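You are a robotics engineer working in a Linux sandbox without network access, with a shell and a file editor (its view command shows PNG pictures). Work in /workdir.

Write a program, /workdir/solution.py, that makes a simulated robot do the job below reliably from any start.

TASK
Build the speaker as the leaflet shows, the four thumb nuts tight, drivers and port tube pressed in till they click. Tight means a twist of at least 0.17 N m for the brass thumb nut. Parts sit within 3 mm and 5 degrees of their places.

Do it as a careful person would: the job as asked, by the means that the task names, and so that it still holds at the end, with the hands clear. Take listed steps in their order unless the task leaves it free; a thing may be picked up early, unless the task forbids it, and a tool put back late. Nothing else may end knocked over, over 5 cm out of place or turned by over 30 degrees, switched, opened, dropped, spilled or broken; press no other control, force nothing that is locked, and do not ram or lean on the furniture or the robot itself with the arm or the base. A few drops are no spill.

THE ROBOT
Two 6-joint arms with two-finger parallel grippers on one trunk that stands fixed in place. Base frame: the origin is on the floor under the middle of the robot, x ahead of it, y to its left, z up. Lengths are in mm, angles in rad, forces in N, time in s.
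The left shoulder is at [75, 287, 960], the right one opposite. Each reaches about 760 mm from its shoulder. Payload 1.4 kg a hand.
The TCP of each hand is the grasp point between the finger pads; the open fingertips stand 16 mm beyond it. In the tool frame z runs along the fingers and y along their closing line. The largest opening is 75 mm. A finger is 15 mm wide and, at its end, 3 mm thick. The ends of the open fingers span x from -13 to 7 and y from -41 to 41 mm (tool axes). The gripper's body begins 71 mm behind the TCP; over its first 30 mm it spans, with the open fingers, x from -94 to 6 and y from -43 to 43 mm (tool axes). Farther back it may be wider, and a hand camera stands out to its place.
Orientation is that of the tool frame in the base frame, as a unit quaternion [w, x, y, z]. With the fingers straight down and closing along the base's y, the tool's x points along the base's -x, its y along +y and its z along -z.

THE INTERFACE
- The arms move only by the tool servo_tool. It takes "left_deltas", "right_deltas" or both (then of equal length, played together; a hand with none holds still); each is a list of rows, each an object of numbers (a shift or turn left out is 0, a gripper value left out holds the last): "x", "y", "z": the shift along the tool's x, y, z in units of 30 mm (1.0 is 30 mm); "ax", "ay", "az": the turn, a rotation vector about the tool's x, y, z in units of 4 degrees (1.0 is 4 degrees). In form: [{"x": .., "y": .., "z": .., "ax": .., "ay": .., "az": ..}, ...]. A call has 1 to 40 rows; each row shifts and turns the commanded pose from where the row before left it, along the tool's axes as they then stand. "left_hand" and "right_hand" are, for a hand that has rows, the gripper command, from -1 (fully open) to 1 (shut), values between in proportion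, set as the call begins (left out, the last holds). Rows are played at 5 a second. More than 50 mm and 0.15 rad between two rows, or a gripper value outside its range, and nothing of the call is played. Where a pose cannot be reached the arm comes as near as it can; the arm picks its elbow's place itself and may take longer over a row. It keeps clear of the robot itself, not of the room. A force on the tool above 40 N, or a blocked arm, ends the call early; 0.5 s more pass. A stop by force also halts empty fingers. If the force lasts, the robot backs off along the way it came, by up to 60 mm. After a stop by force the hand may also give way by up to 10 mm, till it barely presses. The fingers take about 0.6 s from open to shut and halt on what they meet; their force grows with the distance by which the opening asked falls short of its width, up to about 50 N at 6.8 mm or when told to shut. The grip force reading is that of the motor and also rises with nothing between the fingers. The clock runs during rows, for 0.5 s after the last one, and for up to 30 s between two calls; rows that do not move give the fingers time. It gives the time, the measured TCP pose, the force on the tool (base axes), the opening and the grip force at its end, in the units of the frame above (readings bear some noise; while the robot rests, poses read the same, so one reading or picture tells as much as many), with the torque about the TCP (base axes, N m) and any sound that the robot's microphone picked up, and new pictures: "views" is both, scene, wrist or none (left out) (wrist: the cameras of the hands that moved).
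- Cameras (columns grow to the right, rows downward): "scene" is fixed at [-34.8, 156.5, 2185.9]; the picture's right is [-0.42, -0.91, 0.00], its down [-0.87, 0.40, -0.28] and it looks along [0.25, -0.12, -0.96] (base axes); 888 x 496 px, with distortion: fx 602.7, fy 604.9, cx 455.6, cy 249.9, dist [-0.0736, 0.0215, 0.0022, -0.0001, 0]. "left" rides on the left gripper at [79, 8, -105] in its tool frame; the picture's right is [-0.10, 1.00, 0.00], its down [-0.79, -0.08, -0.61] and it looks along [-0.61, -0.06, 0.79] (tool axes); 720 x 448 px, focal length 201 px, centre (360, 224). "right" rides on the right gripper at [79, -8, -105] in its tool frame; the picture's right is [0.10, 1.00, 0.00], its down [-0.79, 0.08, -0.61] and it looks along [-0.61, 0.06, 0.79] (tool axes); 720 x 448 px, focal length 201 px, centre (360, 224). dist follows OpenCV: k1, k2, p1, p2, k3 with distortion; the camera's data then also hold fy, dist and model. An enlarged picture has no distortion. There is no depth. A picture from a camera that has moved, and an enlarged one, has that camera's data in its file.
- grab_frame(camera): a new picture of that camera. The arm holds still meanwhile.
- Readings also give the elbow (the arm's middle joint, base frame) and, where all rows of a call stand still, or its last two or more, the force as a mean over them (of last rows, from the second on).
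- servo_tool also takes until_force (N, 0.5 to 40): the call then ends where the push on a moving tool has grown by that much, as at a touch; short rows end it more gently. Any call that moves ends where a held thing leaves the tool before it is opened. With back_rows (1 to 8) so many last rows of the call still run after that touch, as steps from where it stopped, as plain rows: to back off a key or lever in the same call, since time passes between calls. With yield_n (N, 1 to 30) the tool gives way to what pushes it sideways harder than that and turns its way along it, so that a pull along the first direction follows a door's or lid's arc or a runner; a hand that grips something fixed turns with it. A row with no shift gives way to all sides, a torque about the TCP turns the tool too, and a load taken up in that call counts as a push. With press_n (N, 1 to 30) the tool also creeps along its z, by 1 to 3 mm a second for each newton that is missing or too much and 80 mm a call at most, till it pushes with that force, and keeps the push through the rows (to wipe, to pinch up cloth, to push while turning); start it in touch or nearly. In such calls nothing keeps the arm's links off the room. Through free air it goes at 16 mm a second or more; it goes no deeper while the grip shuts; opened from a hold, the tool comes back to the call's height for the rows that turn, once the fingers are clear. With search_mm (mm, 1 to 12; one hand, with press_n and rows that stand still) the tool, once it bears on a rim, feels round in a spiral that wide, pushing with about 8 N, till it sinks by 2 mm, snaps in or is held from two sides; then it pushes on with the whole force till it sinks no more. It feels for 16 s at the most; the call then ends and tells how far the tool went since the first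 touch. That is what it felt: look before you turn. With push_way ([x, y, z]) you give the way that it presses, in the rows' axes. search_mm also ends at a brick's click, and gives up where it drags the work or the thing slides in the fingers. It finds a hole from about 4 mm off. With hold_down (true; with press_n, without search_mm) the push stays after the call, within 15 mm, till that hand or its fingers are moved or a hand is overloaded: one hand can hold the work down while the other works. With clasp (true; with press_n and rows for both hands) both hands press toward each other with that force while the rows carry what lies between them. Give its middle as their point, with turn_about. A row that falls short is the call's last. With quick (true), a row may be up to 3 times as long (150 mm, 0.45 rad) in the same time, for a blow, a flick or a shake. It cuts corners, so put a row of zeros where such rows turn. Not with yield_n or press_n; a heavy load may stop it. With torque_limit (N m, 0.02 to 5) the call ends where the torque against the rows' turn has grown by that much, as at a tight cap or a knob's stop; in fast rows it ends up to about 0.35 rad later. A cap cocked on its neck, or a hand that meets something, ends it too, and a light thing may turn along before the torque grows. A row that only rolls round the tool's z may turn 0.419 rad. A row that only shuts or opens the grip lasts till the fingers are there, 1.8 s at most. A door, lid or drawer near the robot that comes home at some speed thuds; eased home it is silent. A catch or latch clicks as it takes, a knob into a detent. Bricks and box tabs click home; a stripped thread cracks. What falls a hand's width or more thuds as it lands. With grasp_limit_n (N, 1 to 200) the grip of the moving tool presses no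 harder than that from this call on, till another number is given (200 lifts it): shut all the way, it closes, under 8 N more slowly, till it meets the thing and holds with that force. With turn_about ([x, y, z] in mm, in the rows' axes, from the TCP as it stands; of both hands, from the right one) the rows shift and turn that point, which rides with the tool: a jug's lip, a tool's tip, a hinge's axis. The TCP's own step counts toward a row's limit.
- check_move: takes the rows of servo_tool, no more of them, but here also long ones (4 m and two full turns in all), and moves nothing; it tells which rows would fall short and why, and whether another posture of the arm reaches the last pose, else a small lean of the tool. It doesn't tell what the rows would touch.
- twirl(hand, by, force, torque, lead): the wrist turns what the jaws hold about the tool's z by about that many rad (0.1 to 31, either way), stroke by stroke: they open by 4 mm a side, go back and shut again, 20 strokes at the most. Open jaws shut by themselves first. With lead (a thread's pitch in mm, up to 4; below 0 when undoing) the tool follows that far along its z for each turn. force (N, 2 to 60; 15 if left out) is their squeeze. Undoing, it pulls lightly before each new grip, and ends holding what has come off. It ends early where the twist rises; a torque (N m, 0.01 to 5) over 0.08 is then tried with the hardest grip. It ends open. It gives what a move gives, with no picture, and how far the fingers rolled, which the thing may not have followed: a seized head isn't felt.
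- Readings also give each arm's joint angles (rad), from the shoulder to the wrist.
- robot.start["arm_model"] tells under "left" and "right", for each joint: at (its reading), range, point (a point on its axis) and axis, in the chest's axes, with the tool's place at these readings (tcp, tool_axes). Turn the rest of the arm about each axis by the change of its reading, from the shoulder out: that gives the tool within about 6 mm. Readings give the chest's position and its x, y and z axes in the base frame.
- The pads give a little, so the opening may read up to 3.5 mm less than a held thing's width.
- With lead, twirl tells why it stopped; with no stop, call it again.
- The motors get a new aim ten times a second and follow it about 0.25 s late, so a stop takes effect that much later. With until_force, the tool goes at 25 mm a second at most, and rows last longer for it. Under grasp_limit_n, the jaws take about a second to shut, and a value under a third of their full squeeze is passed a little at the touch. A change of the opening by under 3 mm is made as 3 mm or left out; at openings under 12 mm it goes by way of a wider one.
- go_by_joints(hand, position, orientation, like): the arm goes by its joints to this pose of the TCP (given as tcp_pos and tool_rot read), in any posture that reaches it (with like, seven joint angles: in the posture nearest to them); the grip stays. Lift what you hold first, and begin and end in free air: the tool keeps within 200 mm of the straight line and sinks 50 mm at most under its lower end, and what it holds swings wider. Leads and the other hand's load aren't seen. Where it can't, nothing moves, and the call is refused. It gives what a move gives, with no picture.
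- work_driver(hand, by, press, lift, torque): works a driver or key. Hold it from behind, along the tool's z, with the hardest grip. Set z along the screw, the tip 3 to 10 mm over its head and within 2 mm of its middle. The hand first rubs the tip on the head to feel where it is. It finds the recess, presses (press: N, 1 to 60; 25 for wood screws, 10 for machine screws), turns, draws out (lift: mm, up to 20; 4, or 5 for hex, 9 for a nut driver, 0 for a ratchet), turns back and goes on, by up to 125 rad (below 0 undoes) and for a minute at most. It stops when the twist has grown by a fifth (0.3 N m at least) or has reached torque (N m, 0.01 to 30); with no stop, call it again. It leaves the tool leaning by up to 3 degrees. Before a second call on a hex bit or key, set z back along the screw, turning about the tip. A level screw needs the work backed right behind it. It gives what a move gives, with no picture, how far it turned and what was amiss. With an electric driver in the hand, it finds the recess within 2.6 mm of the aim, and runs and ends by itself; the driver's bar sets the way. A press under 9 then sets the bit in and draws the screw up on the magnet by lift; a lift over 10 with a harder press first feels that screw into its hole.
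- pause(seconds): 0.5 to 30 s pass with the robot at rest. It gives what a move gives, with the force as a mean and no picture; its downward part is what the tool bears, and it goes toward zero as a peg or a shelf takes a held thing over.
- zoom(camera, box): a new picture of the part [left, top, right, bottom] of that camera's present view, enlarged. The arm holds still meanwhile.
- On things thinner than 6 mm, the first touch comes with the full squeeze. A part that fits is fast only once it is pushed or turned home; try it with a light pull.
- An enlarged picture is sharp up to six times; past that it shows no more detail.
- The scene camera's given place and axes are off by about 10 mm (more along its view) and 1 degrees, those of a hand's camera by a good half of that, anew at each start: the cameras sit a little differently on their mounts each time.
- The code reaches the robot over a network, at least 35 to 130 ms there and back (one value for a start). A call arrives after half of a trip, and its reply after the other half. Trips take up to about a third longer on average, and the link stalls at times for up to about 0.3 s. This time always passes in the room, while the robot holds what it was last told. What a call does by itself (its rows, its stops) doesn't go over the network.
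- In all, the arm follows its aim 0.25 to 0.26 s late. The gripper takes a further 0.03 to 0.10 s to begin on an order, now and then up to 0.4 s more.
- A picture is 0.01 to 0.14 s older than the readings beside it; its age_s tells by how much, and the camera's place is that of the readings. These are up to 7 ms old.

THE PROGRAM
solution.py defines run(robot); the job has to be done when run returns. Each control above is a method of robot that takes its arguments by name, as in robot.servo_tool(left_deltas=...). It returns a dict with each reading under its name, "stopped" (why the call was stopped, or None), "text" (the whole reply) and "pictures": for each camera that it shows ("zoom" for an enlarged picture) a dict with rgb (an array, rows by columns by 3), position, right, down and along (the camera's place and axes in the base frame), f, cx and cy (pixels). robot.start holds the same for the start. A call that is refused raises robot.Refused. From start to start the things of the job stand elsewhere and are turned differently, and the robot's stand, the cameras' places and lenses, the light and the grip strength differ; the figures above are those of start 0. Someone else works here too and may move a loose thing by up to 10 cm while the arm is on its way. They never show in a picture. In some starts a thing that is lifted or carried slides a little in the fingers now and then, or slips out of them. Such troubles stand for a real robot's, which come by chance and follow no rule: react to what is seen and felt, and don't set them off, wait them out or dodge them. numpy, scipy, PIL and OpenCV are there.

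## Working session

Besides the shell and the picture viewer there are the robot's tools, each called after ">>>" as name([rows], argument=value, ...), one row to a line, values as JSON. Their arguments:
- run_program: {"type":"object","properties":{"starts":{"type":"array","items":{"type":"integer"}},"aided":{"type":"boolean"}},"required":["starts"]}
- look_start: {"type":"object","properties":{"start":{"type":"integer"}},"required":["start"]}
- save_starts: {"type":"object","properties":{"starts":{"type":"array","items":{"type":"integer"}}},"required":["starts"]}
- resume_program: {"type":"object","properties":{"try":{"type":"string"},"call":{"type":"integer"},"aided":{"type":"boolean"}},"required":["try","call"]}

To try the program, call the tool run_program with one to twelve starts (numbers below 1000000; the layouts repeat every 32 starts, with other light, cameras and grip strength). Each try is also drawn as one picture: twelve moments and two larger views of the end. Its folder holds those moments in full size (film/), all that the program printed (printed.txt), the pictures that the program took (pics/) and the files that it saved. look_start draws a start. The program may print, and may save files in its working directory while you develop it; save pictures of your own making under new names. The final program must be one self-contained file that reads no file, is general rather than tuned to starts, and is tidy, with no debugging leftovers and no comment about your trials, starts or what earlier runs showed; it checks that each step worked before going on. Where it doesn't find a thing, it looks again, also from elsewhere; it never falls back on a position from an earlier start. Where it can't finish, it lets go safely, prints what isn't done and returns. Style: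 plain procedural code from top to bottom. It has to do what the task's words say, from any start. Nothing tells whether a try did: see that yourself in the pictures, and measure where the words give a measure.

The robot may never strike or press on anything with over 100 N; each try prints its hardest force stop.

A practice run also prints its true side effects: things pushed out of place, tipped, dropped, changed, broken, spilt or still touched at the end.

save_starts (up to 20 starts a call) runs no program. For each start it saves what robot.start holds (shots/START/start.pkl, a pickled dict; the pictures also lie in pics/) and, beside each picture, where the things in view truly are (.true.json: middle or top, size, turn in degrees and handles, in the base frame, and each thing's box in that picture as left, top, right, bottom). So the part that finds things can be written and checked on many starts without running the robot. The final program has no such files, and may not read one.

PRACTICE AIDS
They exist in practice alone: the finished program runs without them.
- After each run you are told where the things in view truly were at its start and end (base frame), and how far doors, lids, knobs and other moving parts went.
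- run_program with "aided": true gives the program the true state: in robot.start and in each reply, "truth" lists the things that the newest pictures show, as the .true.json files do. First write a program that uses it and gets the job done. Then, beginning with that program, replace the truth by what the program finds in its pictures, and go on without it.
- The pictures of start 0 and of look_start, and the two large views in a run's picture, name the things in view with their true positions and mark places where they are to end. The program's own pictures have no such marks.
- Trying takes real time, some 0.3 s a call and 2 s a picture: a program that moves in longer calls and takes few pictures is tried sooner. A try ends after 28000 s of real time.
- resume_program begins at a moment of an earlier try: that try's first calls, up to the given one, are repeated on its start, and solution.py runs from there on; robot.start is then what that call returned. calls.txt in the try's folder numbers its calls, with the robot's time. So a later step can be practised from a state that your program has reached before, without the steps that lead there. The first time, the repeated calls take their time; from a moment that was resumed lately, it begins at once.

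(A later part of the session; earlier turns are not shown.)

View /workdir/dev/a.png

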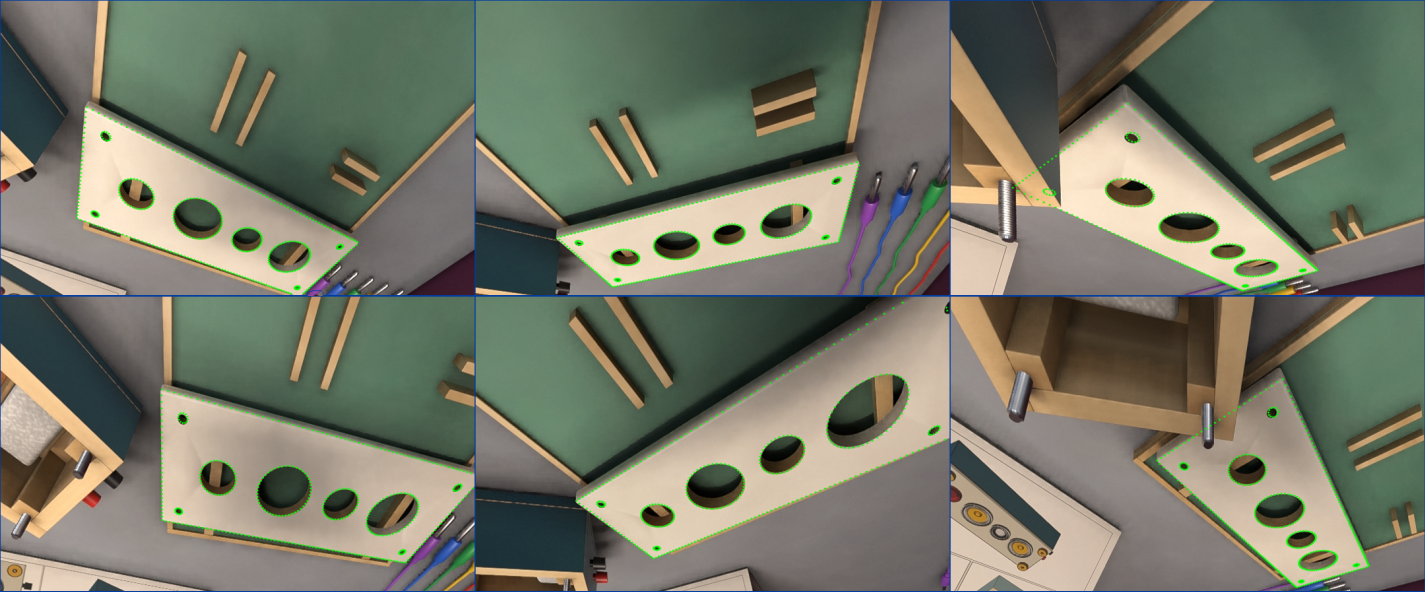

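```bash
cd /workdir && wc -l src/* && cat src/i_handling.py
```

```text
  109 src/a_geometry.py
   86 src/b_kinematics.py
  115 src/c_shapes.py
  226 src/d_kinds.py
  155 src/e_moving.py
  144 src/f_seeing.py
  416 src/g_survey.py
  172 src/h_planning.py
  219 src/i_handling.py
  305 src/j_building.py
 1947 total
# ---------------------------------------------------------------- looking closely, taking and setting down

def look(hand, thing, margin=8.0):
    """An enlarged picture of a thing and what lies round it."""
    lens = cell.lenses[hand]
    mount = true_mount(hand, cell.flaws[hand])
    if cell.held:
        cell.held.pose = tool(hand) @ cell.in_hand
    points = apply(thing.pose, np.vstack(thing.kind.solids))
    wide = SimpleNamespace(pose=tool(hand) @ mount, f=lens['f'], centre=np.array([lens['cx'], lens['cy']]))
    pixels = np.clip(to_pixels(wide, np.vstack([points + offset for offset in block(*[-margin, margin] * 2, 0, 0)])), 0, PICTURE)
    size = PICTURE * np.clip((np.ptp(pixels, axis=0) / PICTURE).max(), 1 / 6, 1)
    corner = np.clip((pixels.min(0) + pixels.max(0) - size) / 2, 0, PICTURE - size)
    view = snap(hand, (*corner, *(corner + size)))
    view.tool = view.pose @ inv(mount)
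    if cell.held:
        cell.held.pose = view.tool @ cell.in_hand
    return view


def check_speaker(hand, span=3):
    """Look at the speaker and correct the poses of all its parts."""
    mark = landmark()
    found = refit([look(hand, mark)], mark, span, [span, span, 1.5, 0.4, 0.4, span / 2])
    if found.share < 0.5:
        cell.speaker_known = find_speaker([snap(hand)])
        raise Trouble('the speaker is not where it was')
    put_speaker(found.pose)


def inspect(thing):
    """Look at a part from close by and from three sides, to see how it lies. Tells whether it is there."""
    kind, at, others, views = thing.kind, middle(thing), screens(thing), []
    tools = product(shift(*at), turns(24), spin('y', 180 - np.array([-10, 5, 20, 35, 48])), shift(z=-60 - kind.size))
    eyes = apply(tools, cell.mounts['left'][:3, 3] * (1, 0, 1))
    worth = 0.05 + np.array([unhidden(apply(thing.pose, kind.points[::9]), eye, others).mean() ** 2 for eye in eyes])
    for _ in range(3):
        hand, choice = best_of(tools, 60, worth)
        if hand is None:
            return False
        travel(hand, tools[choice], 60)
        views.append(look(hand, thing, 30))
        worth *= 1.01 - np.exp(-((eyes - eyes[choice]) ** 2).sum(1) / 130 ** 2)
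    seats = cell.cabinet.pose @ shift(z=STEPS[kind].rests) @ STEPS[kind].places
    guesses = [thing.pose, *(seat for seat in seats if np.linalg.norm(seat[:2, 3] - at[:2]) < 30)]
    guesses += [recognise([view], kind, shift(*at) @ spin('z', heading(thing.pose)), 22, others).pose for view in views]
    trials = []
    for thing.pose in guesses:
        trials.append([refit([view], thing, 8, [4, 4, 3, 2, 2, 2]) for view in views])
    fits = max(trials, key=lambda fits: sum(map(evidence, fits)))
    best = max(fits, key=evidence).pose
    new = all(np.linalg.norm(middle(other) - apply(best, kind.middle)) > 0.7 * kind.size for other in parts(kind) if other is not thing)
    thing.inspected = new and np.median([found.share for found in fits]) > 0.45
    thing.pose = best if thing.inspected else guesses[0]
    return thing.inspected


def follow_leads(kind, poses):
    """Inspect these poses until a part of this kind is found at one. Tells whether it was."""
    for pose in poses:
        thing = new_thing(kind, pose)
        try:
            if inspect(thing):
                return True
        finally:
            if not thing.inspected:
                cell.things.remove(thing)
    return False


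def find_again(kind):
    """Look for a missing part where the overview has changed and where it was last seen, then from more and more places."""
    last, views, tried = last_seen(kind), [], []
    near = last[:3, 3]
    if follow_leads(kind, changed_places(kind)[:2] + [level(last, support(near, screens())) @ kind.rests[0]] * fallen(kind)):
        return
    for hand, aside in rounds(near):
        views += look_round(hand, aside)
        leads = [pose for pose in find(views, kind, near, 500) if all(gap(pose, old)[0] > 15 for old in tried)][:3]
        if follow_leads(kind, leads):
            return
        tried += leads


def find_missing():
    """Look for the parts that are missing, then note how the table looks."""
    for kind in missing():
        find_again(kind)
    cell.overview = overview()


def check(hand, thing):
    """Look closely at a loose part and correct its pose."""
    view = look(hand, thing, 14)
    found = refit([view], thing, 12, [8, 8, 3, 6, 6, 8])
    if not thing.inspected:
        other = recognise([view], thing.kind, shift(*middle(thing)), 12, screens(thing))
        found = other if other.share > found.share + 0.06 else found
    if found.shown < 25:
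        return
    if found.count < 0.5 * found.shown + 3:
        forget(thing)
        raise Trouble(f'the {thing.kind.name} is not where it was')
    upright = level(found.pose, support(found.pose[:3, 3]) + thing.kind.rests[0][2, 3])
    if np.all(np.less(gap(found.pose, upright), (6, 16))):
        other = fit([view], thing.kind, found.pose, upright, [8, 8, 1, 0.4, 0.4, 6], screens(thing))
        found = other if other.share > 0.75 * found.share else found
    thing.pose = found.pose


def holding(hand):
    return -5 < width(hand) - cell.span < 7 and cell.readings[hand + '_grasp_force'] > 2


def check_hold(hand):
    """Look at the held part and correct its pose in the hand. Tells whether it was seen there."""
    if not holding(hand):
        raise Trouble(f'the {cell.held.kind.name} is not in the hand')
    view = look(hand, cell.held, 12)
    found = refit([view], cell.held, 3, [2, 0.5, 2, 1.5, 3, 1.5], view.tool[:3, :3])
    if found.share < 0.55:
        slid = refit([view], cell.held, 9, [8, 0.8, 8, 2, 15, 2], view.tool[:3, :3])
        found = slid if slid.share > found.share + 0.04 else found
    if found.share > 0.43:
        cell.held.pose, cell.in_hand = found.pose, inv(view.tool) @ found.pose
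    return found.share > 0.43


def fits_between(hand, goal, opening, least, *left_out):
    """Whether the hand can still be at a pose that has changed since it was planned."""
    return leeway(hand, goal) > -2 and arm_room(hand, height_map(standing(*left_out), 1), goal[None], hand_points(opening))[0] > least


def take(thing, plan, force=200):
    """Pick a thing up. Tells whether it did, which it does not where things have moved since the plan was made."""
    hand = plan.hand
    grasp = plan.relabel @ plan.grasp
    planned = thing.pose @ grasp
    travel(hand, shift(z=HOVER) @ planned, opening=plan.opening)
    known = len(missing())
    take_stock([snap(hand)])
    if thing not in cell.things or len(missing()) > known:
        return False
    if thing is cell.cabinet:
        check_speaker(hand, 12)
    else:
        check(hand, thing)
    goal = thing.pose @ grasp
    if np.any(np.greater(gap(goal, planned), (15, 15))):
        return False
    cell.bad_grasps.append(goal)
    if not fits_between(hand, goal, plan.opening, plan.least - 6, thing):
        return False
    come_down(hand, goal, HOVER - 8, pace=9)
    if gap(tool(hand), goal)[0] > 6:
        raise Trouble(f'something is in the way at the {thing.kind.name}')
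    grip(hand, 0, force)
    thing.pose = thing.pose @ plan.relabel
    cell.held, cell.span, cell.taken_from, cell.in_hand = thing, plan.span, thing.pose, inv(tool(hand)) @ thing.pose
    cell.in_hand[1, 3] = inv(plan.grasp)[1, 3]
    if not holding(hand):
        raise Trouble(f'the {thing.kind.name} was missed')
    push(hand, shift(z=HOVER) @ goal, pace=12)
    note_lag(hand)
    if not holding(hand):
        raise Trouble(f'the {thing.kind.name} has slipped out of the hand')
    return True


def let_go(hand, gape, rise, back=0.0):
    """Take the strain off the arm, part the jaws, draw them back and go up."""
    here = tool(hand)
    cell.lags[hand] *= 0
    push(hand, here)
    thing, cell.held = cell.held, None
    thing.pose, thing.inspected = here @ cell.in_hand, False
    grip(hand, min(cell.span + gape, 75))
    push(hand, *(shift(z=[0, 8, rise]) @ here @ shift(z=-back)), pace=12)


def set_down(hand, pose):
    """Put the held thing on the table or a board."""
    thing = cell.held
    travel(hand, shift(z=25) @ pose @ inv(cell.in_hand))
    if thing is not cell.cabinet:
        check_hold(hand)
    push(hand, shift(z=6) @ pose @ inv(cell.in_hand))
    cell.lags[hand] *= 0
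    push(hand, shift(z=-3) @ pose @ inv(cell.in_hand), pace=3)
    let_go(hand, 10, HOVER - 10, 15)
    if thing is cell.cabinet:
        put_speaker(pose)
        check_speaker(hand, 15)
    else:
        found = recognise([look(hand, thing, 25)], thing.kind, level(shift(*middle(thing)) @ spin('z', heading(pose)), TABLE), 14, screens(thing))
        thing.pose = found.pose if found.share > 0.5 else thing.pose


def get_clear():
    """After trouble: put down what is still held, free the fingers and go up."""
    hand = cell.active
    if cell.held and holding(hand):
        push(hand, shift(z=HOVER + 25) @ tool(hand), pace=10)
        renew_aim(hand)
        return set_down(hand, plan_stop(hand))
    if cell.held and cell.held.kind is CABINET:
        put_speaker(level(tool(hand) @ cell.in_hand, RIM))
        cell.speaker_known = False
    elif cell.held:
        cell.held.pose = tool(hand) @ cell.in_hand
        forget(cell.held)
    cell.held = None
    cell.lags[hand] *= 0
    if cell.readings[hand + '_grasp_force'] > 2:
        grip(hand, min(width(hand) + 10, 75))
    push(hand, shift(z=max(900 - tool(hand)[2, 3], 10)) @ tool(hand), pace=12)
    renew_aim(hand)
```

```bash
cd /workdir && cat src/g_survey.py
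```

```text
# ---------------------------------------------------------------- finding things

# Viewpoints of the right hand (x, y, z, yaw, tilt); the left hand's are their mirror images.
VIEWPOINTS = [(300, -230, 1005, 0, 8), (330, -60, 990, -20, 5), (440, -130, 975, 85, 12), (490, -200, 945, 0, 15),
              (430, -260, 965, -75, 8), (400, -350, 965, 25, 15)]
FINGERTIPS = np.array([6.0, 0.0, 16.0])


def snap(hand, box=(0, 0, *PICTURE)):
    view = take_view(hand, box)
    view.hand, view.opening, view.told = hand, width(hand), view.pose
    locate_view(view)
    return view


def overview():
    """A picture from the fixed camera, with the hands out of the way."""
    park(cell.active)
    return take_view('scene', (0, 0, *cell.scene_size))


def new_thing(kind, pose):
    """A thing gets a place, which is its pose in the cabinet's frame, once it is part of the speaker."""
    thing = Record(kind=kind, pose=pose, place=None, inspected=False, done=False)
    cell.things.append(thing)
    return thing


def screens(*left_out):
    """The things that may hide another."""
    return [thing for thing in cell.things if thing not in left_out and thing.kind not in (BOARD, CHEST)]


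def find_fingertips(view):
    """Where the middle between the fingertips lies in the camera's frame."""
    view = Record(**{**vars(view), 'pose': cell.mounts[view.hand], 'free': np.ones_like(view.free)})
    tips = define('fingertips', [block(-9, 0, -9, 9, 90, 99)], lambda eye, up: [('dark', fingertip_edges(view.opening))])
    guesses = search([view], tips, [shift(*view.pose[:3, 2] * depth) for depth in range(-24, 25, 4)], 14)
    best = max((fit([view], tips, guess, guess, [9, 9, 9, 0.05, 0.05, 0.6]) for guess in guesses), key=lambda found: found.count)
    return apply(inv(view.pose) @ best.pose, FINGERTIPS), best.share


def weigh(info):
    """The matrix that turns a sighting's pose error into standard deviations."""
    floor = np.diag(np.r_[0.5, 0.5, 0.5, 0.0015, 0.0015, 0.0015] ** 2)
    values, vectors = np.linalg.eigh(info @ np.linalg.inv(np.eye(6) + floor @ info))
    return np.sqrt(np.maximum(values, 0))[:, None] * vectors.T


def sighting(view, thing, found):
    return SimpleNamespace(view=view, thing=thing, seen=inv(view.pose) @ found.pose, axes=view.pose[:3, :3], weights=weigh(found.info))


def calibrate(sightings, views):
    """Find the arms' flaws, and the landmarks' places on the table, that explain all sightings."""
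    marks = [thing for thing in cell.things if any(s.thing is thing for s in sightings)]
    which = np.array([[thing is s.thing for thing in marks].index(True) for s in sightings])
    hands = np.array([s.view.hand for s in sightings])
    told, seen, weights = (np.array(values) for values in zip(*[(s.view.told, s.seen, s.weights) for s in sightings]))
    places = np.array([thing.pose for thing in marks])

    def unpack(x):
        flaws = dict(zip(HANDS, FLAWS_USUAL + FLAWS_SPREAD * x[:42].reshape(2, 21)))
        dx, dy, turn = x[42:].reshape(-1, 3).T
        return flaws, shift(dx, dy) @ places @ spin('z', turn)

    def misses(x):
        flaws, poses = unpack(x)
        cameras, tips = told.copy(), []
        for hand in set(hands):
            cameras[hands == hand] = true_camera(hand, flaws[hand], told[hands == hand])
            tips.append((apply(inv(true_mount(hand, flaws[hand])), FINGERTIPS) - cell.fingertips[hand]) / 0.2)
        errors = (weights @ twist_between(poses[which], cameras @ seen)[..., None])[..., 0]
        errors /= (1 + (errors ** 2).sum(1, keepdims=True) / 20) ** 0.35
        return np.r_[errors.ravel(), np.ravel(tips), x[:42]]

    start = np.r_[((np.array([cell.flaws[hand] for hand in HANDS]) - FLAWS_USUAL) / FLAWS_SPREAD).ravel(), np.zeros(3 * len(marks))]
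    cell.flaws, poses = unpack(least_squares(misses, start, max_nfev=25, ftol=1e-4).x)
    for thing, pose in zip(marks, poses):
        thing.pose = pose
    for view in views:
        locate_view(view)


def sight(view, thing, span, tilt):
    """A sighting of a landmark that may be off by that many mm and degrees, or None."""
    others = screens(thing)
    guesses = search([view], thing.kind, thing.pose @ spin('z', np.array([-1, 0, 1]) * tilt), span, others, 2)
    reaches = (span / 3, span / 5, 8, 5, 3, 2) if span > 24 else (5, 3, 2)
    fits = [fit([view], thing.kind, guess, guess, [span] * 3 + [tilt] * 3, others, reaches) for guess in guesses]
    best = max(fits, key=lambda found: found.count)
    return sighting(view, thing, best) if best.count > 50 and best.share > 0.4 else None


def table_grid(z):
    return np.stack(np.broadcast_arrays(*np.mgrid[170:800:4, -680:680:4], z), -1).astype(float)


def guess_board(view):
    """Where the board on the camera's own side lies, going by the front part of its green surface. The cabinet is a bluer green."""
    grid = table_grid(BOARD_TOP)
    pixels = to_pixels(view, grid)
    green, yellow = (lookup(shade(view, colour), pixels)[..., 0] for colour in ('green', 'yellow'))
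    usable = in_sight(view, pixels) & (grid[..., 1] * FEET[view.hand][1, 3] > 0) & (yellow > -0.2)
    patch = np.float32(usable & (green > np.percentile(green[usable], 95) - 0.17))
    cover = cv2.blur(patch, (67, 20), borderType=cv2.BORDER_CONSTANT)
    score = cover - np.pad(cover, ((20, 0), (0, 0)))[:-20] + 0.5 * np.pad(cover, ((0, 15), (0, 0)))[15:]
    return shift(*grid[np.unravel_index(score.argmax(), score.shape)] + (114, 0, 0))


def support(points, others=()):
    """The height of the surface under these points: the table, a board, or the floor of one of the other things."""
    height = np.full(np.shape(points)[:-1], TABLE)
    for thing in (*cell.boards, *others):
        if thing.kind.floor:
            over = (np.abs(apply(inv(thing.pose), points)[..., :2]) < thing.kind.floor[:2]).all(-1)
            height = np.where(over, np.maximum(height, thing.pose[2, 3] + thing.kind.floor[2]), height)
    return height


def fallen(kind):
    """Whether a part of this kind has been missed, so that it may lie anywhere and anyhow."""
    return kind.name in cell.lost


def last_seen(kind):
    return cell.lost.get(kind.name, cell.boards[kind.symmetry is ROUND].pose)


def plan_view(views, grid, colour):
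    """The shade that most views show at these places."""
    plans = []
    for view in views:
        pixels = to_pixels(view, grid)
        steep = unit(view.pose[:3, 3] - grid)[..., 2] > 110 / view.f
        plan = np.ma.masked_array(lookup(shade(view, colour), pixels)[..., 0], ~(in_sight(view, pixels) & on_table(grid) & steep))
        plans.append(plan - np.ma.median(plan))
    return np.float32(np.ma.median(np.ma.stack(plans), 0).filled(0))


def on_table(points):
    right = cell.boards[1].pose[:3, 3]
    return ((points[..., :2] > (cell.table_front + 10, right[1] - 250)) & (points[..., :2] < (right[0] + 280, cell.wall - 110))).all(-1)


def patches(plan, grid, kind, free, least):
    """The free places at which a plan view shows a patch of this kind's size, the clearest first."""
    half = int(kind.size / 4) + 6
    headings = np.arange(0, 180, 7.5) if kind.size > 100 else np.zeros(1)
    scores = []
    for turn in headings:
        outer = apply(spin('z', turn) @ kind.rests[0], kind.points) if kind.size > 100 else ring(0.5 * kind.size + 3, 0)
        inner = cv2.fillConvexPoly(np.zeros((2 * half + 1,) * 2, 'float32'), cv2.convexHull(np.int32(outer[:, 1::-1] / 4 + half + 0.5)), 1)
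        around = cv2.dilate(inner, np.ones((11, 11))) - cv2.dilate(inner, np.ones((3, 3)))
        scores.append(cv2.filter2D(plan, -1, inner / inner.sum() - around / around.sum(), borderType=cv2.BORDER_CONSTANT))
    score, turn = np.max(scores, 0) * free, headings[np.argmax(scores, 0)]
    peaks = (score == ndimage.maximum_filter(score, half)) & (score > least)
    order = np.argsort(-score[peaks])[:12]
    return list(shift(*grid[peaks][order].T) @ spin('z', turn[peaks][order]))


def ground(kind):
    """A grid on the surfaces on which a thing of this kind may lie, and which of its places are free."""
    grid = table_grid(support(table_grid(0), screens() if fallen(kind) else ()))
    heights = height_map(standing(), 0 if fallen(kind) else 4)[tuple((grid[..., :2] - MAP_CORNER).astype(int).transpose(2, 0, 1))]
    return grid, on_table(grid) & (heights < grid[..., 2] + 13)


def contrast(views, grid):
    """How much these places differ from their surroundings, in any way."""
    plans = [plan_view(views, grid, colour) * weight for colour, weight in (('green', 2), ('wood', 1), ('light', 1))]
    return np.minimum(sum(np.abs(plan - ndimage.median_filter(plan, 31)) for plan in plans), 1)


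def likely_places(views, kind, near, radius):
    """Places that show this kind's colour; after a fall, also places that stand out in any way."""
    grid, free = ground(kind)
    free &= np.linalg.norm(grid[..., :2] - near[:2], axis=-1) < radius
    colour, height = kind.colour
    top = grid + height * UP
    places = patches(np.maximum(plan_view(views, top, colour), -0.25), top, kind, free, 0)
    return places + (patches(contrast(views, grid + 16 * UP), grid + 16 * UP, kind, free, 0) if fallen(kind) else [])


def changed_places(kind):
    """Poses for a thing of this kind at the places where something has appeared since the last overview."""
    view, before = overview(), cell.overview.smooth
    offsets = [board.pose - refit([view], board, 60, [60, 60, 1, 0.1, 0.1, 2]).pose for board in cell.boards]
    view.pose[:3, 3] += np.mean(offsets, 0)[:3, 3]
    change = cv2.GaussianBlur(view.smooth - before * np.median(view.smooth / before, (0, 1)), (0, 0), 1)
    change = np.abs(change).max(-1) / (view.smooth + before + 100).mean(-1)
    grid, free = ground(kind)
    plan = np.minimum(12 * lookup(change, to_pixels(view, grid + 16 * UP)), contrast([view], grid + 16 * UP))
    return [place @ kind.rests[0] for place in patches(plan, grid, kind, free, 0.12)]


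def best_views(views, point, count):
    usable = [view for view in views if in_sight(view, to_pixels(view, point + block(-12, 12, -12, 12, 0, 0))).all()
              and unhidden(point[None], view.pose[:3, 3], screens())[0]]
    return sorted(usable, key=lambda view: np.linalg.norm((view.pose[:3, 3] - point) * (1.5, 1.5, 1)) / view.f)[:count]


def evidence(found):
    """The edge points that were found, less those that were not."""
    return 2 * found.count - found.shown


def recognise(views, kind, place, span, others):
    """The best fit of a kind of thing, resting in any of its ways near a place."""
    floor = shift(z=support(place[:3, 3], others if fallen(kind) else ()) - place[2, 3]) @ place
    guesses = search(views, kind, floor @ kind.rests, span, others, 4) + search(views, kind, floor @ kind.rests[:1], span, others, 1)
    guesses += search(views, kind, floor @ kind.spills, span, others, 8) if fallen(kind) else []
    fits = [fit(views, kind, guess, guess, [15, 15, 5, 8, 8, 15], others) for guess in guesses]
    return max(fits, key=evidence if fallen(kind) else lambda found: found.share + 0.04 * (found.pose[2, 2] > 0.98))


def refit(views, thing, span, spread, axes=np.eye(3)):
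    """The best fit of a thing near where it is thought to be."""
    others = screens(thing)
    turn = [0] if thing.kind.symmetry is ROUND or span < 4 else [-spread[5] / 2, 0, spread[5] / 2]
    guesses = [thing.pose, *search(views, thing.kind, thing.pose @ spin('z', turn), span, others, 1)]
    fits = [fit(views, thing.kind, guess, thing.pose, spread, others, axes=axes) for guess in guesses]
    return max(fits, key=lambda found: found.count)


def find(views, kind, near, radius):
    """The poses in which the views show a thing of this kind that is not known yet, the likeliest first."""
    heights, ranked = height_map(standing(), 0), []
    for place in likely_places(views, kind, near, radius):
        close = best_views(views, place[:3, 3], 3)
        found = close and recognise(close, kind, place, min(0.4 * kind.size + 4, 24), screens())
        if not found or found.share < (0.5 if fallen(kind) else 0.58):
            continue
        if np.median(headroom(heights, shift(*apply(found.pose, kind.points).T), np.zeros((1, 3)))) >= 0:
            weight = found.count / (1 + np.linalg.norm(found.pose[:2, 3] - near[:2]) / 300) if fallen(kind) else 1
            ranked.append((weight * found.share ** 2, found.pose))
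            if found.share > 0.7 and not fallen(kind):
                break
    return [pose for _, pose in sorted(ranked, key=lambda entry: -entry[0])]


def sight_all(views, things, span, tilt):
    return [seen for view in views for thing in things if (seen := sight(view, thing, span, tilt))]


def find_leaflet(views):
    """The leaflet stands behind the boards."""
    behind = np.mean([board.pose[0, 3] for board in cell.boards]) + 205
    near = best_views(views, np.array([behind + 20, 50, TABLE + 40]), 5)
    guesses = product(shift(behind, np.arange(-200, 301, 100), TABLE), spin('z', [-8, -4, 0, 4, 8]))
    fits = [fit(near, LEAFLET, guess, guess, [40, 40, 3, 1, 1, 8], screens(), (20, 12, 8, 5, 3, 2))
            for guess in search(near, LEAFLET, guesses, 60, screens(), 4)]
    return max(fits, key=lambda found: found.count)


def learn_arms(views):
    """Find the boards, the cabinet and the baffle, and calibrate both arms on them. The boards tell where the table ends."""
    own = {hand: [view for view in views if view.hand == hand] for hand in HANDS}
    cell.boards = [new_thing(BOARD, guess_board(own[hand][0])) for hand in HANDS]
    sightings = []
    for number, pair in enumerate(zip(*own.values())):
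        for view, board in zip(pair, cell.boards):
            sightings += sight_all([view], [board], 36 if number else 60, 3 if number else 6)
        calibrate(sightings, views)
    for hand, board in zip(HANDS, cell.boards[::-1]):
        sightings += sight_all(own[hand][:2], [board], 60, 3)
    calibrate(sightings, views)
    left, right = (board.pose[:3, 3] for board in cell.boards)
    cell.table_front, cell.wall = min(left[0], right[0]) - 205, right[1] + 968
    for kind, near, z in ((CABINET, (left + right) / 2, RIM), (BAFFLE, left, BOARD_TOP + 26)):
        poses = find(views, kind, near, 260)
        if not poses:
            raise Trouble(f'the {kind.name} was not found')
        new_thing(kind, level(poses[0], z))
    for span in (20, 8):
        sightings = sight_all(views, cell.things[-4:], span, 1)
        calibrate(sightings, views)
    cell.cabinet, cell.speaker_known = cell.things[-2], True
    cell.cabinet.place = np.eye(4)


def look_round(hand, aside):
    """Take wide pictures of the table from all of a hand's viewpoints, shifted that far toward the middle."""
    side = -np.sign(FEET[hand][1, 3])
    views = []
    for x, y, z, yaw, tilt in VIEWPOINTS:
        travel(hand, stance(x - aside / 2, side * (y + aside), z, side * yaw, tilt), 0 if hand in cell.fingertips else None)
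        if hand not in cell.fingertips:
            cell.fingertips[hand], _ = find_fingertips(snap(hand, (270, 160, 450, 272)))
            cell.flaws[hand][15:18] = FINGERTIPS - apply(cell.mounts[hand], cell.fingertips[hand])
            grip(hand, 0)
        views.append(snap(hand))
    return views


def parts(kind):
    return [thing for thing in cell.things if thing.kind is kind]


def loose(kind):
    return [thing for thing in parts(kind) if thing.place is None]


def missing():
    return [kind for kind, step in STEPS.items() for _ in range(len(step.places) - len(parts(kind)))]


def forget(thing):
    cell.things.remove(thing)
    cell.lost[thing.kind.name] = level(shift(*middle(thing) - thing.pose[:3, 3]) @ thing.pose, TABLE)


def landmark():
    """The part of the speaker that shows best where it stands."""
    return next((thing for thing in parts(BAFFLE) if thing.place is not None), cell.cabinet)


def put_speaker(pose):
    """Note the pose of the speaker's landmark, and so of all its parts."""
    origin = pose @ inv(landmark().place)
    for thing in cell.things:
        if thing.place is not None:
            thing.pose = origin @ thing.place


def level_speaker():
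    """Drop the slight lean that close looks have added up to."""
    mark = landmark()
    put_speaker(level(mark.pose, support(mark.pose[:3, 3]) + RIM - TABLE + mark.place[2, 3]))


def views_of(views, thing):
    top = apply(thing.pose, thing.kind.points)[:, 2].max()
    return best_views(views, np.r_[middle(thing)[:2], top + 2], 3)


def find_speaker(views):
    """Look for the speaker where it stood, then all round there. Tells whether it was found."""
    mark = landmark()
    close = views_of(views, mark)
    others = [thing for thing in screens() if thing.place is None]
    for turns, span in (([0], 12), (np.arange(-90, 91, 6), 110)):
        guesses = search(close, mark.kind, mark.pose @ spin('z', turns), span, others, 6) if close else []
        for guess in guesses:
            found = fit(close, mark.kind, guess, guess, [15, 15, 2, 0.5, 0.5, 8], others, (14, 8, 5, 3, 2))
            if found.share > 0.55:
                put_speaker(found.pose)
                return True
    return False


def take_stock(views):
    """Follow the loose parts, and forget those that are not where they were."""
    for thing in [thing for kind in STEPS for thing in loose(kind)]:
        close = [view for view in views_of(views, thing) if np.linalg.norm(view.pose[:3, 3] - middle(thing)) < 330]
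        if close:
            found = refit(close, thing, 12, [8, 8, 1, 1, 1, 6])
            if found.shown > 30 and found.count < 0.4 * found.shown:
                forget(thing)
            elif found.share > 0.55 and gap(found.pose, thing.pose)[0] > 3:
                thing.pose = found.pose


def rounds(near):
    """The order in which to look round for something near a point: the hand, and how far aside."""
    hands = sorted(HANDS, key=lambda hand: np.linalg.norm(FEET[hand][:3, 3] - near))
    return [(hand, aside) for aside in (30, -25) for hand in hands]


def look_again():
    """See where the speaker and the loose parts are, from more and more places until the speaker is found."""
    views = [snap(cell.active)]
    for hand, aside in [(None, 0), *rounds(middle(cell.cabinet))]:
        views += look_round(hand, aside) if hand else []
        cell.speaker_known = find_speaker(views) or cell.speaker_known
        if cell.speaker_known:
            return take_stock(views)
    raise Trouble('the speaker was not found')


def start_up(robot):
    cell.robot, cell.readings, cell.sounds = robot, dict(robot.start), ''
    cell.lenses, cell.scene_size = robot.start['pictures'], robot.start['pictures']['scene']['rgb'].shape[1::-1]
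    cell.mounts = {hand: inv(read_tool(hand)) @ camera_of(cell.lenses[hand]) for hand in HANDS}
    cell.flaws = {hand: FLAWS_USUAL.copy() for hand in HANDS}
    cell.aims = {hand: read_tool(hand) for hand in HANDS}
    cell.lags = {hand: np.zeros(6) for hand in HANDS}
    cell.things, cell.fingertips, cell.held, cell.active, cell.bad_grasps, cell.lost = [], {}, None, 'right', [], {}
    new_thing(CHEST, np.eye(4))


def find_everything(views):
    learn_arms(views)
    new_thing(LEAFLET, find_leaflet(views).pose)
    holder = cell.boards[0].pose @ BRACE_HOLDER
    found = recognise(best_views(views, holder[:3, 3], 3), BRACE, holder, 15, screens())
    if found.share > 0.55:
        new_thing(BRACE, found.pose)
    for kind in missing():
        for pose in find(views, kind, last_seen(kind)[:3, 3], 340)[:1]:
            new_thing(kind, pose)
    cell.overview = overview()


def survey():
    for aside in (0, 30, -25):
        try:
            find_everything(look_round('left', aside) + look_round('right', aside))
            break
        except SETBACKS as trouble:
            print(f'{trouble}; looking again')
            del cell.things[1:]
    else:
        raise Defeat('the work place was not recognised')
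```

```bash
cd /workdir && cat src/j_building.py
```

```text
# ---------------------------------------------------------------- the steps of the leaflet

ASIDES = np.mgrid[-5:5:41j, -5:5:41j].reshape(2, -1).T
ATTEMPTS = 24
STUD_TOUCH, NUT_SEAT, PITCH = 5.9, 27.0, 1.0
SNUG, TIGHT = 0.25, 0.42
PRESS_OPENINGS = {WOOFER: 47, TWEETER: 30, TUBE: 26}
GIVE = np.array([0.7, 0.7, 0.7, 4.0, 4.0, 4.0])  # degrees per N m


def over(place, height):
    """The tool's pose that holds the part that high over its place in the cabinet."""
    return cell.cabinet.pose @ shift(z=height) @ place @ inv(cell.in_hand)


def off_place(hand, place):
    """How far the middle of the held part is from its place, along the cabinet's axes."""
    centre = cell.held.kind.middle
    return apply(inv(cell.cabinet.pose) @ tool(hand) @ cell.in_hand, centre) - apply(place, centre)


def line_up(hand, place, height, within):
    for more in np.arange(5) * 0.2:
        settle(hand, over(place, height))
        if np.hypot(*off_place(hand, place)[:2]) < within + more:
            break


def look_and_line_up(hand, step, place):
    if not check_hold(hand) or not fits_between(hand, over(place, step.rests), cell.span, -6):
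        raise Trouble(f'the {step.kind.name} has slid in the hand')
    settle(hand, over(place, step.engages[0] + 4))
    check_speaker(hand)


def sink(hand, step, place):
    """Push a part that has engaged on down to where it rests. Tells whether it got there."""
    for extra in (0, 4, 8):
        push(hand, over(place, (step.rests or -3) - extra), pace=6)
        if off_place(hand, place)[2] < step.rests + np.clip((step.engages[1] - step.rests) / 3, 2.4, 5):
            return True
        check_hold(hand)
    return False


def feel_stud(hand, step, place):
    """Touch a stud's top with the rim of the nut's hub. Gives the place, corrected along the line of sight by the height that was felt."""
    pose = inv(cell.cabinet.pose) @ tool(hand)
    aside = shift(*4.5 * unit(pose[:2, 1])) @ place
    line_up(hand, aside, step.engages[0] + 5, 1.5)
    push(hand, over(aside, step.engages[0] - 9), pace=2.5)
    error = off_place(hand, place)[2] - STUD_TOUCH
    push(hand, over(aside, step.engages[0] + 9), pace=12, rest=0)
    ray = place[:3, 3] - apply(pose, cell.mounts[hand][:3, 3])
    slope = unit(ray[:2]) * min(np.hypot(*ray[:2]) / -ray[2], 0.85)
    return shift(*-error * slope, error) @ place if abs(error) < 4.5 else place


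def enter(hand, step, place):
    """Lower the held part gently where it is likeliest to go in, and so on, until it sinks to where it rests."""
    top, bottom = step.engages
    chance = (1 + (ASIDES ** 2).sum(1) / 8) ** -2.5
    for peck in range(24):
        aside = shift(*ASIDES[chance.argmax()])
        if peck % 4 == 0:
            look_and_line_up(hand, step, aside @ place)
            goal = feel_stud(hand, step, place) if step.kind is NUT else place
        aim = aside @ goal
        if peck % 4 or step.kind is NUT or np.hypot(*off_place(hand, aim)[:2]) > step.within:
            line_up(hand, aim, top + 4, step.within)
        above = off_place(hand, goal)
        push(hand, over(aim, bottom - 6), pace=2.5)
        if step.wiggle and off_place(hand, goal)[2] > bottom - 2.5:
            push(hand, *(over(aim @ spin('z', side * step.wiggle), bottom - 6) for side in (1, -1, 0)), pace=2)
        below = off_place(hand, goal)
        if below[2] < bottom - 2.5 and sink(hand, step, goal):
            return
        if not holding(hand):
            break
        for tried in (above, below):
            chance *= 1 - 0.55 * np.exp(-((ASIDES - tried[:2]) ** 2).sum(1) / step.within ** 2)
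        push(hand, over(aim, top + 8), pace=12, rest=0)
    raise Trouble(f'the {step.kind.name} does not go in')


def confirm(hand, thing, place, slack):
    """See that a part that was let go sits at its place."""
    thing.pose = cell.cabinet.pose @ place
    if thing.kind is not BAFFLE:
        check_speaker(hand)
        thing.pose = cell.cabinet.pose @ place
    view = look(hand, thing)
    seated = refit([view], thing, 3, [3, 3, 0.3, 0.3, 0.3, 3])
    found = refit([view], thing, 9, [6, 6, 4, 8, 8, 8])
    found = seated if seated.share > 0.8 * found.share else found
    if found.share < 0.4:
        forget(thing)
        raise Trouble(f'the {thing.kind.name} is not seen at its place')
    if np.any(np.greater(gap(found.pose, thing.pose), (slack, 5))):
        thing.pose, thing.inspected = found.pose, True
        raise Trouble(f'the {thing.kind.name} is off its place')
    thing.place = place


def fit_in(hand, step, place):
    """Bring the held part to its place in the speaker."""
    thing = cell.held
    clear = max(step.engages[0], -apply(place, thing.kind.points)[:, 2].min()) + 20
    travel(hand, over(place, clear))
    check_speaker(hand, 8)
    enter(hand, step, place)
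    let_go(hand, step.gape, 55 - min(place[2, 3], 0) / 2)
    confirm(hand, thing, place, step.slack)


def bring(step, place):
    """Move the best placed loose part one stage on toward a place. Tells whether it is there."""
    goal = cell.cabinet.pose @ shift(z=step.rests) @ place
    plans = []
    for thing in sorted(loose(step.kind), key=lambda thing: gap(thing.pose, goal)[0]):
        if fallen(step.kind) and not thing.inspected and not inspect(thing):
            forget(thing)
            return False
        plans.append((plan_move(thing, goal[None], step.gape), thing))
        if plans[-1][0].merit > 0.1:
            break
    plan, thing = max(plans, key=lambda entry: entry[0].merit)
    if plan.ease < 0.03 or plan.merit <= 0:
        plan = plan_rough(thing) or plan
    if plan.merit <= 0:
        forget(thing)
        raise Trouble(f'no way was found to bring a {step.kind.name} to its place')
    place = place @ inv(goal) @ plan.goal
    if not take(thing, plan, step.force):
        return False
    if plan.final:
        fit_in(plan.hand, step, place)
    else:
        set_down(plan.hand, plan.goal)
    cell.bad_grasps.pop()
    return plan.final


def bring_cabinet():
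    """Move the cabinet one stage on toward where the whole job is in reach. Tells whether it is there."""
    find_missing()
    plan = plan_cabinet()
    if plan is None or plan.merit <= 0:
        return True
    if take(cell.cabinet, plan):
        set_down(plan.hand, plan.goal)
        cell.bad_grasps.pop()
    return False


def come_to_nut(hand, nut, grasp):
    travel(hand, shift(z=25) @ nut.pose @ grasp, opening=NUT_OPENING)
    check_speaker(hand, 8)
    if refit([look(hand, nut)], nut, 4, [3, 3, 2, 1, 1, 1]).share < 0.4:
        forget(nut)
        raise Trouble('a thumb nut is gone from its stud')
    settle(hand, nut.pose @ grasp)


def run_down(hand, nut, arc):
    """Turn a nut stroke by stroke until it bites. Its thread also gives a jolt as it catches, which does not count."""
    come_to_nut(hand, nut, arc[0])
    for _ in range(int(8 * 48 / len(arc))):
        tools, to_go = nut.pose @ arc, nut.place[2, 3] - NUT_SEAT
        bites = push(hand, tools[0], *tools[::2], pace=32, opening=0, rest=0, quick=True, torque_limit=SNUG if to_go < 4.5 else 2.5 * SNUG)
        reached = gap(tools, tool(hand))[1].argmin()
        nut.place = shift(z=-min(reached / 48 * PITCH, to_go)) @ nut.place
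        nut.pose = cell.cabinet.pose @ nut.place
        if bites:
            break
        push(hand, tools[reached], *tools[reached:0:-3], tools[0], pace=48, opening=NUT_OPENING, rest=0, quick=True)
    grip(hand, NUT_OPENING)
    push(hand, shift(z=25) @ tool(hand), pace=12, rest=0)
    renew_aim(hand)


def tighten(nut):
    """Run a nut down, then turn it on in small steps, reading the twist at rest. Tells whether it is tight."""
    hand, arc = plan_arc(nut)
    run_down(hand, nut, arc)
    come_to_nut(hand, nut, arc[0])
    grip(hand, 0)
    for grasp in arc[1:9]:
        push(hand, nut.pose @ grasp, pace=10, rest=2)
        nut.done = cell.readings[hand + '_wrist_torque'][2] > TIGHT
        if nut.done:
            break
    grip(hand, NUT_OPENING)
    push(hand, shift(z=30) @ tool(hand), pace=12)
    found = refit([look(hand, nut)], nut, 4, [3, 3, 3, 1, 1, 1])
    nut.done &= (inv(cell.cabinet.pose) @ found.pose)[2, 3] < NUT_SEAT + 2.5
    return nut.done


def bear_down(hand, goal):
    """Press the fingertips down at this pose, harder and harder until something clicks. Each joint is led by as much as it gives way.
    Tells where along the closing line the load lay."""
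    heights = apply(links(joints_for(hand, goal) + np.vstack([np.eye(6), np.zeros(6)]))[-1], (0, 0, 16))[:, 2]
    levers = np.degrees(heights[6] - heights[:6]) / 1000
    settle(hand, shift(z=7) @ goal)
    for force in (3, *range(12, 46, 4)):
        servo(hand, aims_for(hand, [goal], GIVE * levers * force), 5.0)
        load, torque = cell.readings[hand + '_force'][2], cell.readings[hand + '_wrist_torque'] @ goal[:3, 0]
        if 'snap' in cell.sounds or load > 29 or gap(tool(hand), goal)[0] > 9:
            break
    push(hand, goal, shift(z=35) @ goal, pace=12)
    return -1000 * torque / max(load, 15)


def press_home(thing):
    """Press on a part's flange with both fingertips. Where only one bore on it, move over and press again. Tells whether it clicked."""
    opening = PRESS_OPENINGS[thing.kind]
    grasps = product(ROUND, spin('y', 180 - np.array([0, 5, 10, 15, 20, 30])), shift(z=-16))
    tools = thing.pose @ grasps
    hand, choice = best_of(shift(z=4) @ tools, opening, luck(tools) / (1 + ((tilt_of(tools) - 10) / 8) ** 2), thing)
    if hand is None:
        raise Trouble(f'the {thing.kind.name} is out of reach')
    travel(hand, shift(z=22) @ tools[choice], opening)
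    check_speaker(hand, 5)
    goal, cell.sounds = thing.pose @ grasps[choice], ''
    aside = bear_down(hand, goal)
    if 'snap' not in cell.sounds:
        cell.bad_grasps.append(goal)
        bear_down(hand, goal @ shift(y=aside / 6))
    thing.done = 'snap' in cell.sounds
    return thing.done


def part_at(step, place):
    return next((thing for thing in parts(step.kind) if thing.place is not None and np.abs(thing.place - place)[:2, 3].max() < 1), None)


def fill(step, place):
    """One attempt at getting a part to a place. Tells whether it is there."""
    find_missing()
    if not loose(step.kind):
        raise Defeat(f'a {step.kind.name} was not found')
    return bring(step, place)


def finish(step, place):
    """One attempt at making the part at a place fast. Tells whether it is."""
    thing = part_at(step, place)
    if thing is None:
        fill(step, place)
        return False
    return tighten(thing) if step.kind is NUT else press_home(thing)


def persist(attempt, *arguments):
    """Repeat an attempt until it works; after trouble, get clear and look round first."""
    upset = False
    for _ in range(ATTEMPTS):
        try:
            if upset:
                get_clear()
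                look_again()
                upset = False
            level_speaker()
            if attempt(*arguments):
                return
        except SETBACKS as trouble:
            print(f'{trouble}; trying again')
            upset = True
    raise Defeat(f'it did not work in {ATTEMPTS} attempts')


def build():
    persist(bring_cabinet)
    for step in STEPS.values():
        for place in step.places:
            persist(fill, step, place)
            if step.kind in PRESS_OPENINGS:
                persist(finish, step, place)
        if step.kind is NUT:
            for place in sorted(step.places, key=lambda place: (cell.cabinet.pose @ place)[1, 3]):
                persist(finish, step, place)


def not_done():
    """The leaflet's steps that are still open."""
    return [step.kind.name for step in STEPS.values() for place in step.places
            if not (thing := part_at(step, place)) or step.kind.symmetry is ROUND and not thing.done]


def run(robot):
    start_up(robot)
    try:
        survey()
        build()
    except (Defeat, *SETBACKS) as reason:
        print(f'Giving up: {reason}')
    for _ in range(3):
        try:
            get_clear()
            park(cell.active)
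            break
        except SETBACKS as trouble:
            print(trouble)
    print('Not done: ' + ', '.join(not_done()) if not_done() else 'The speaker is built.')
```

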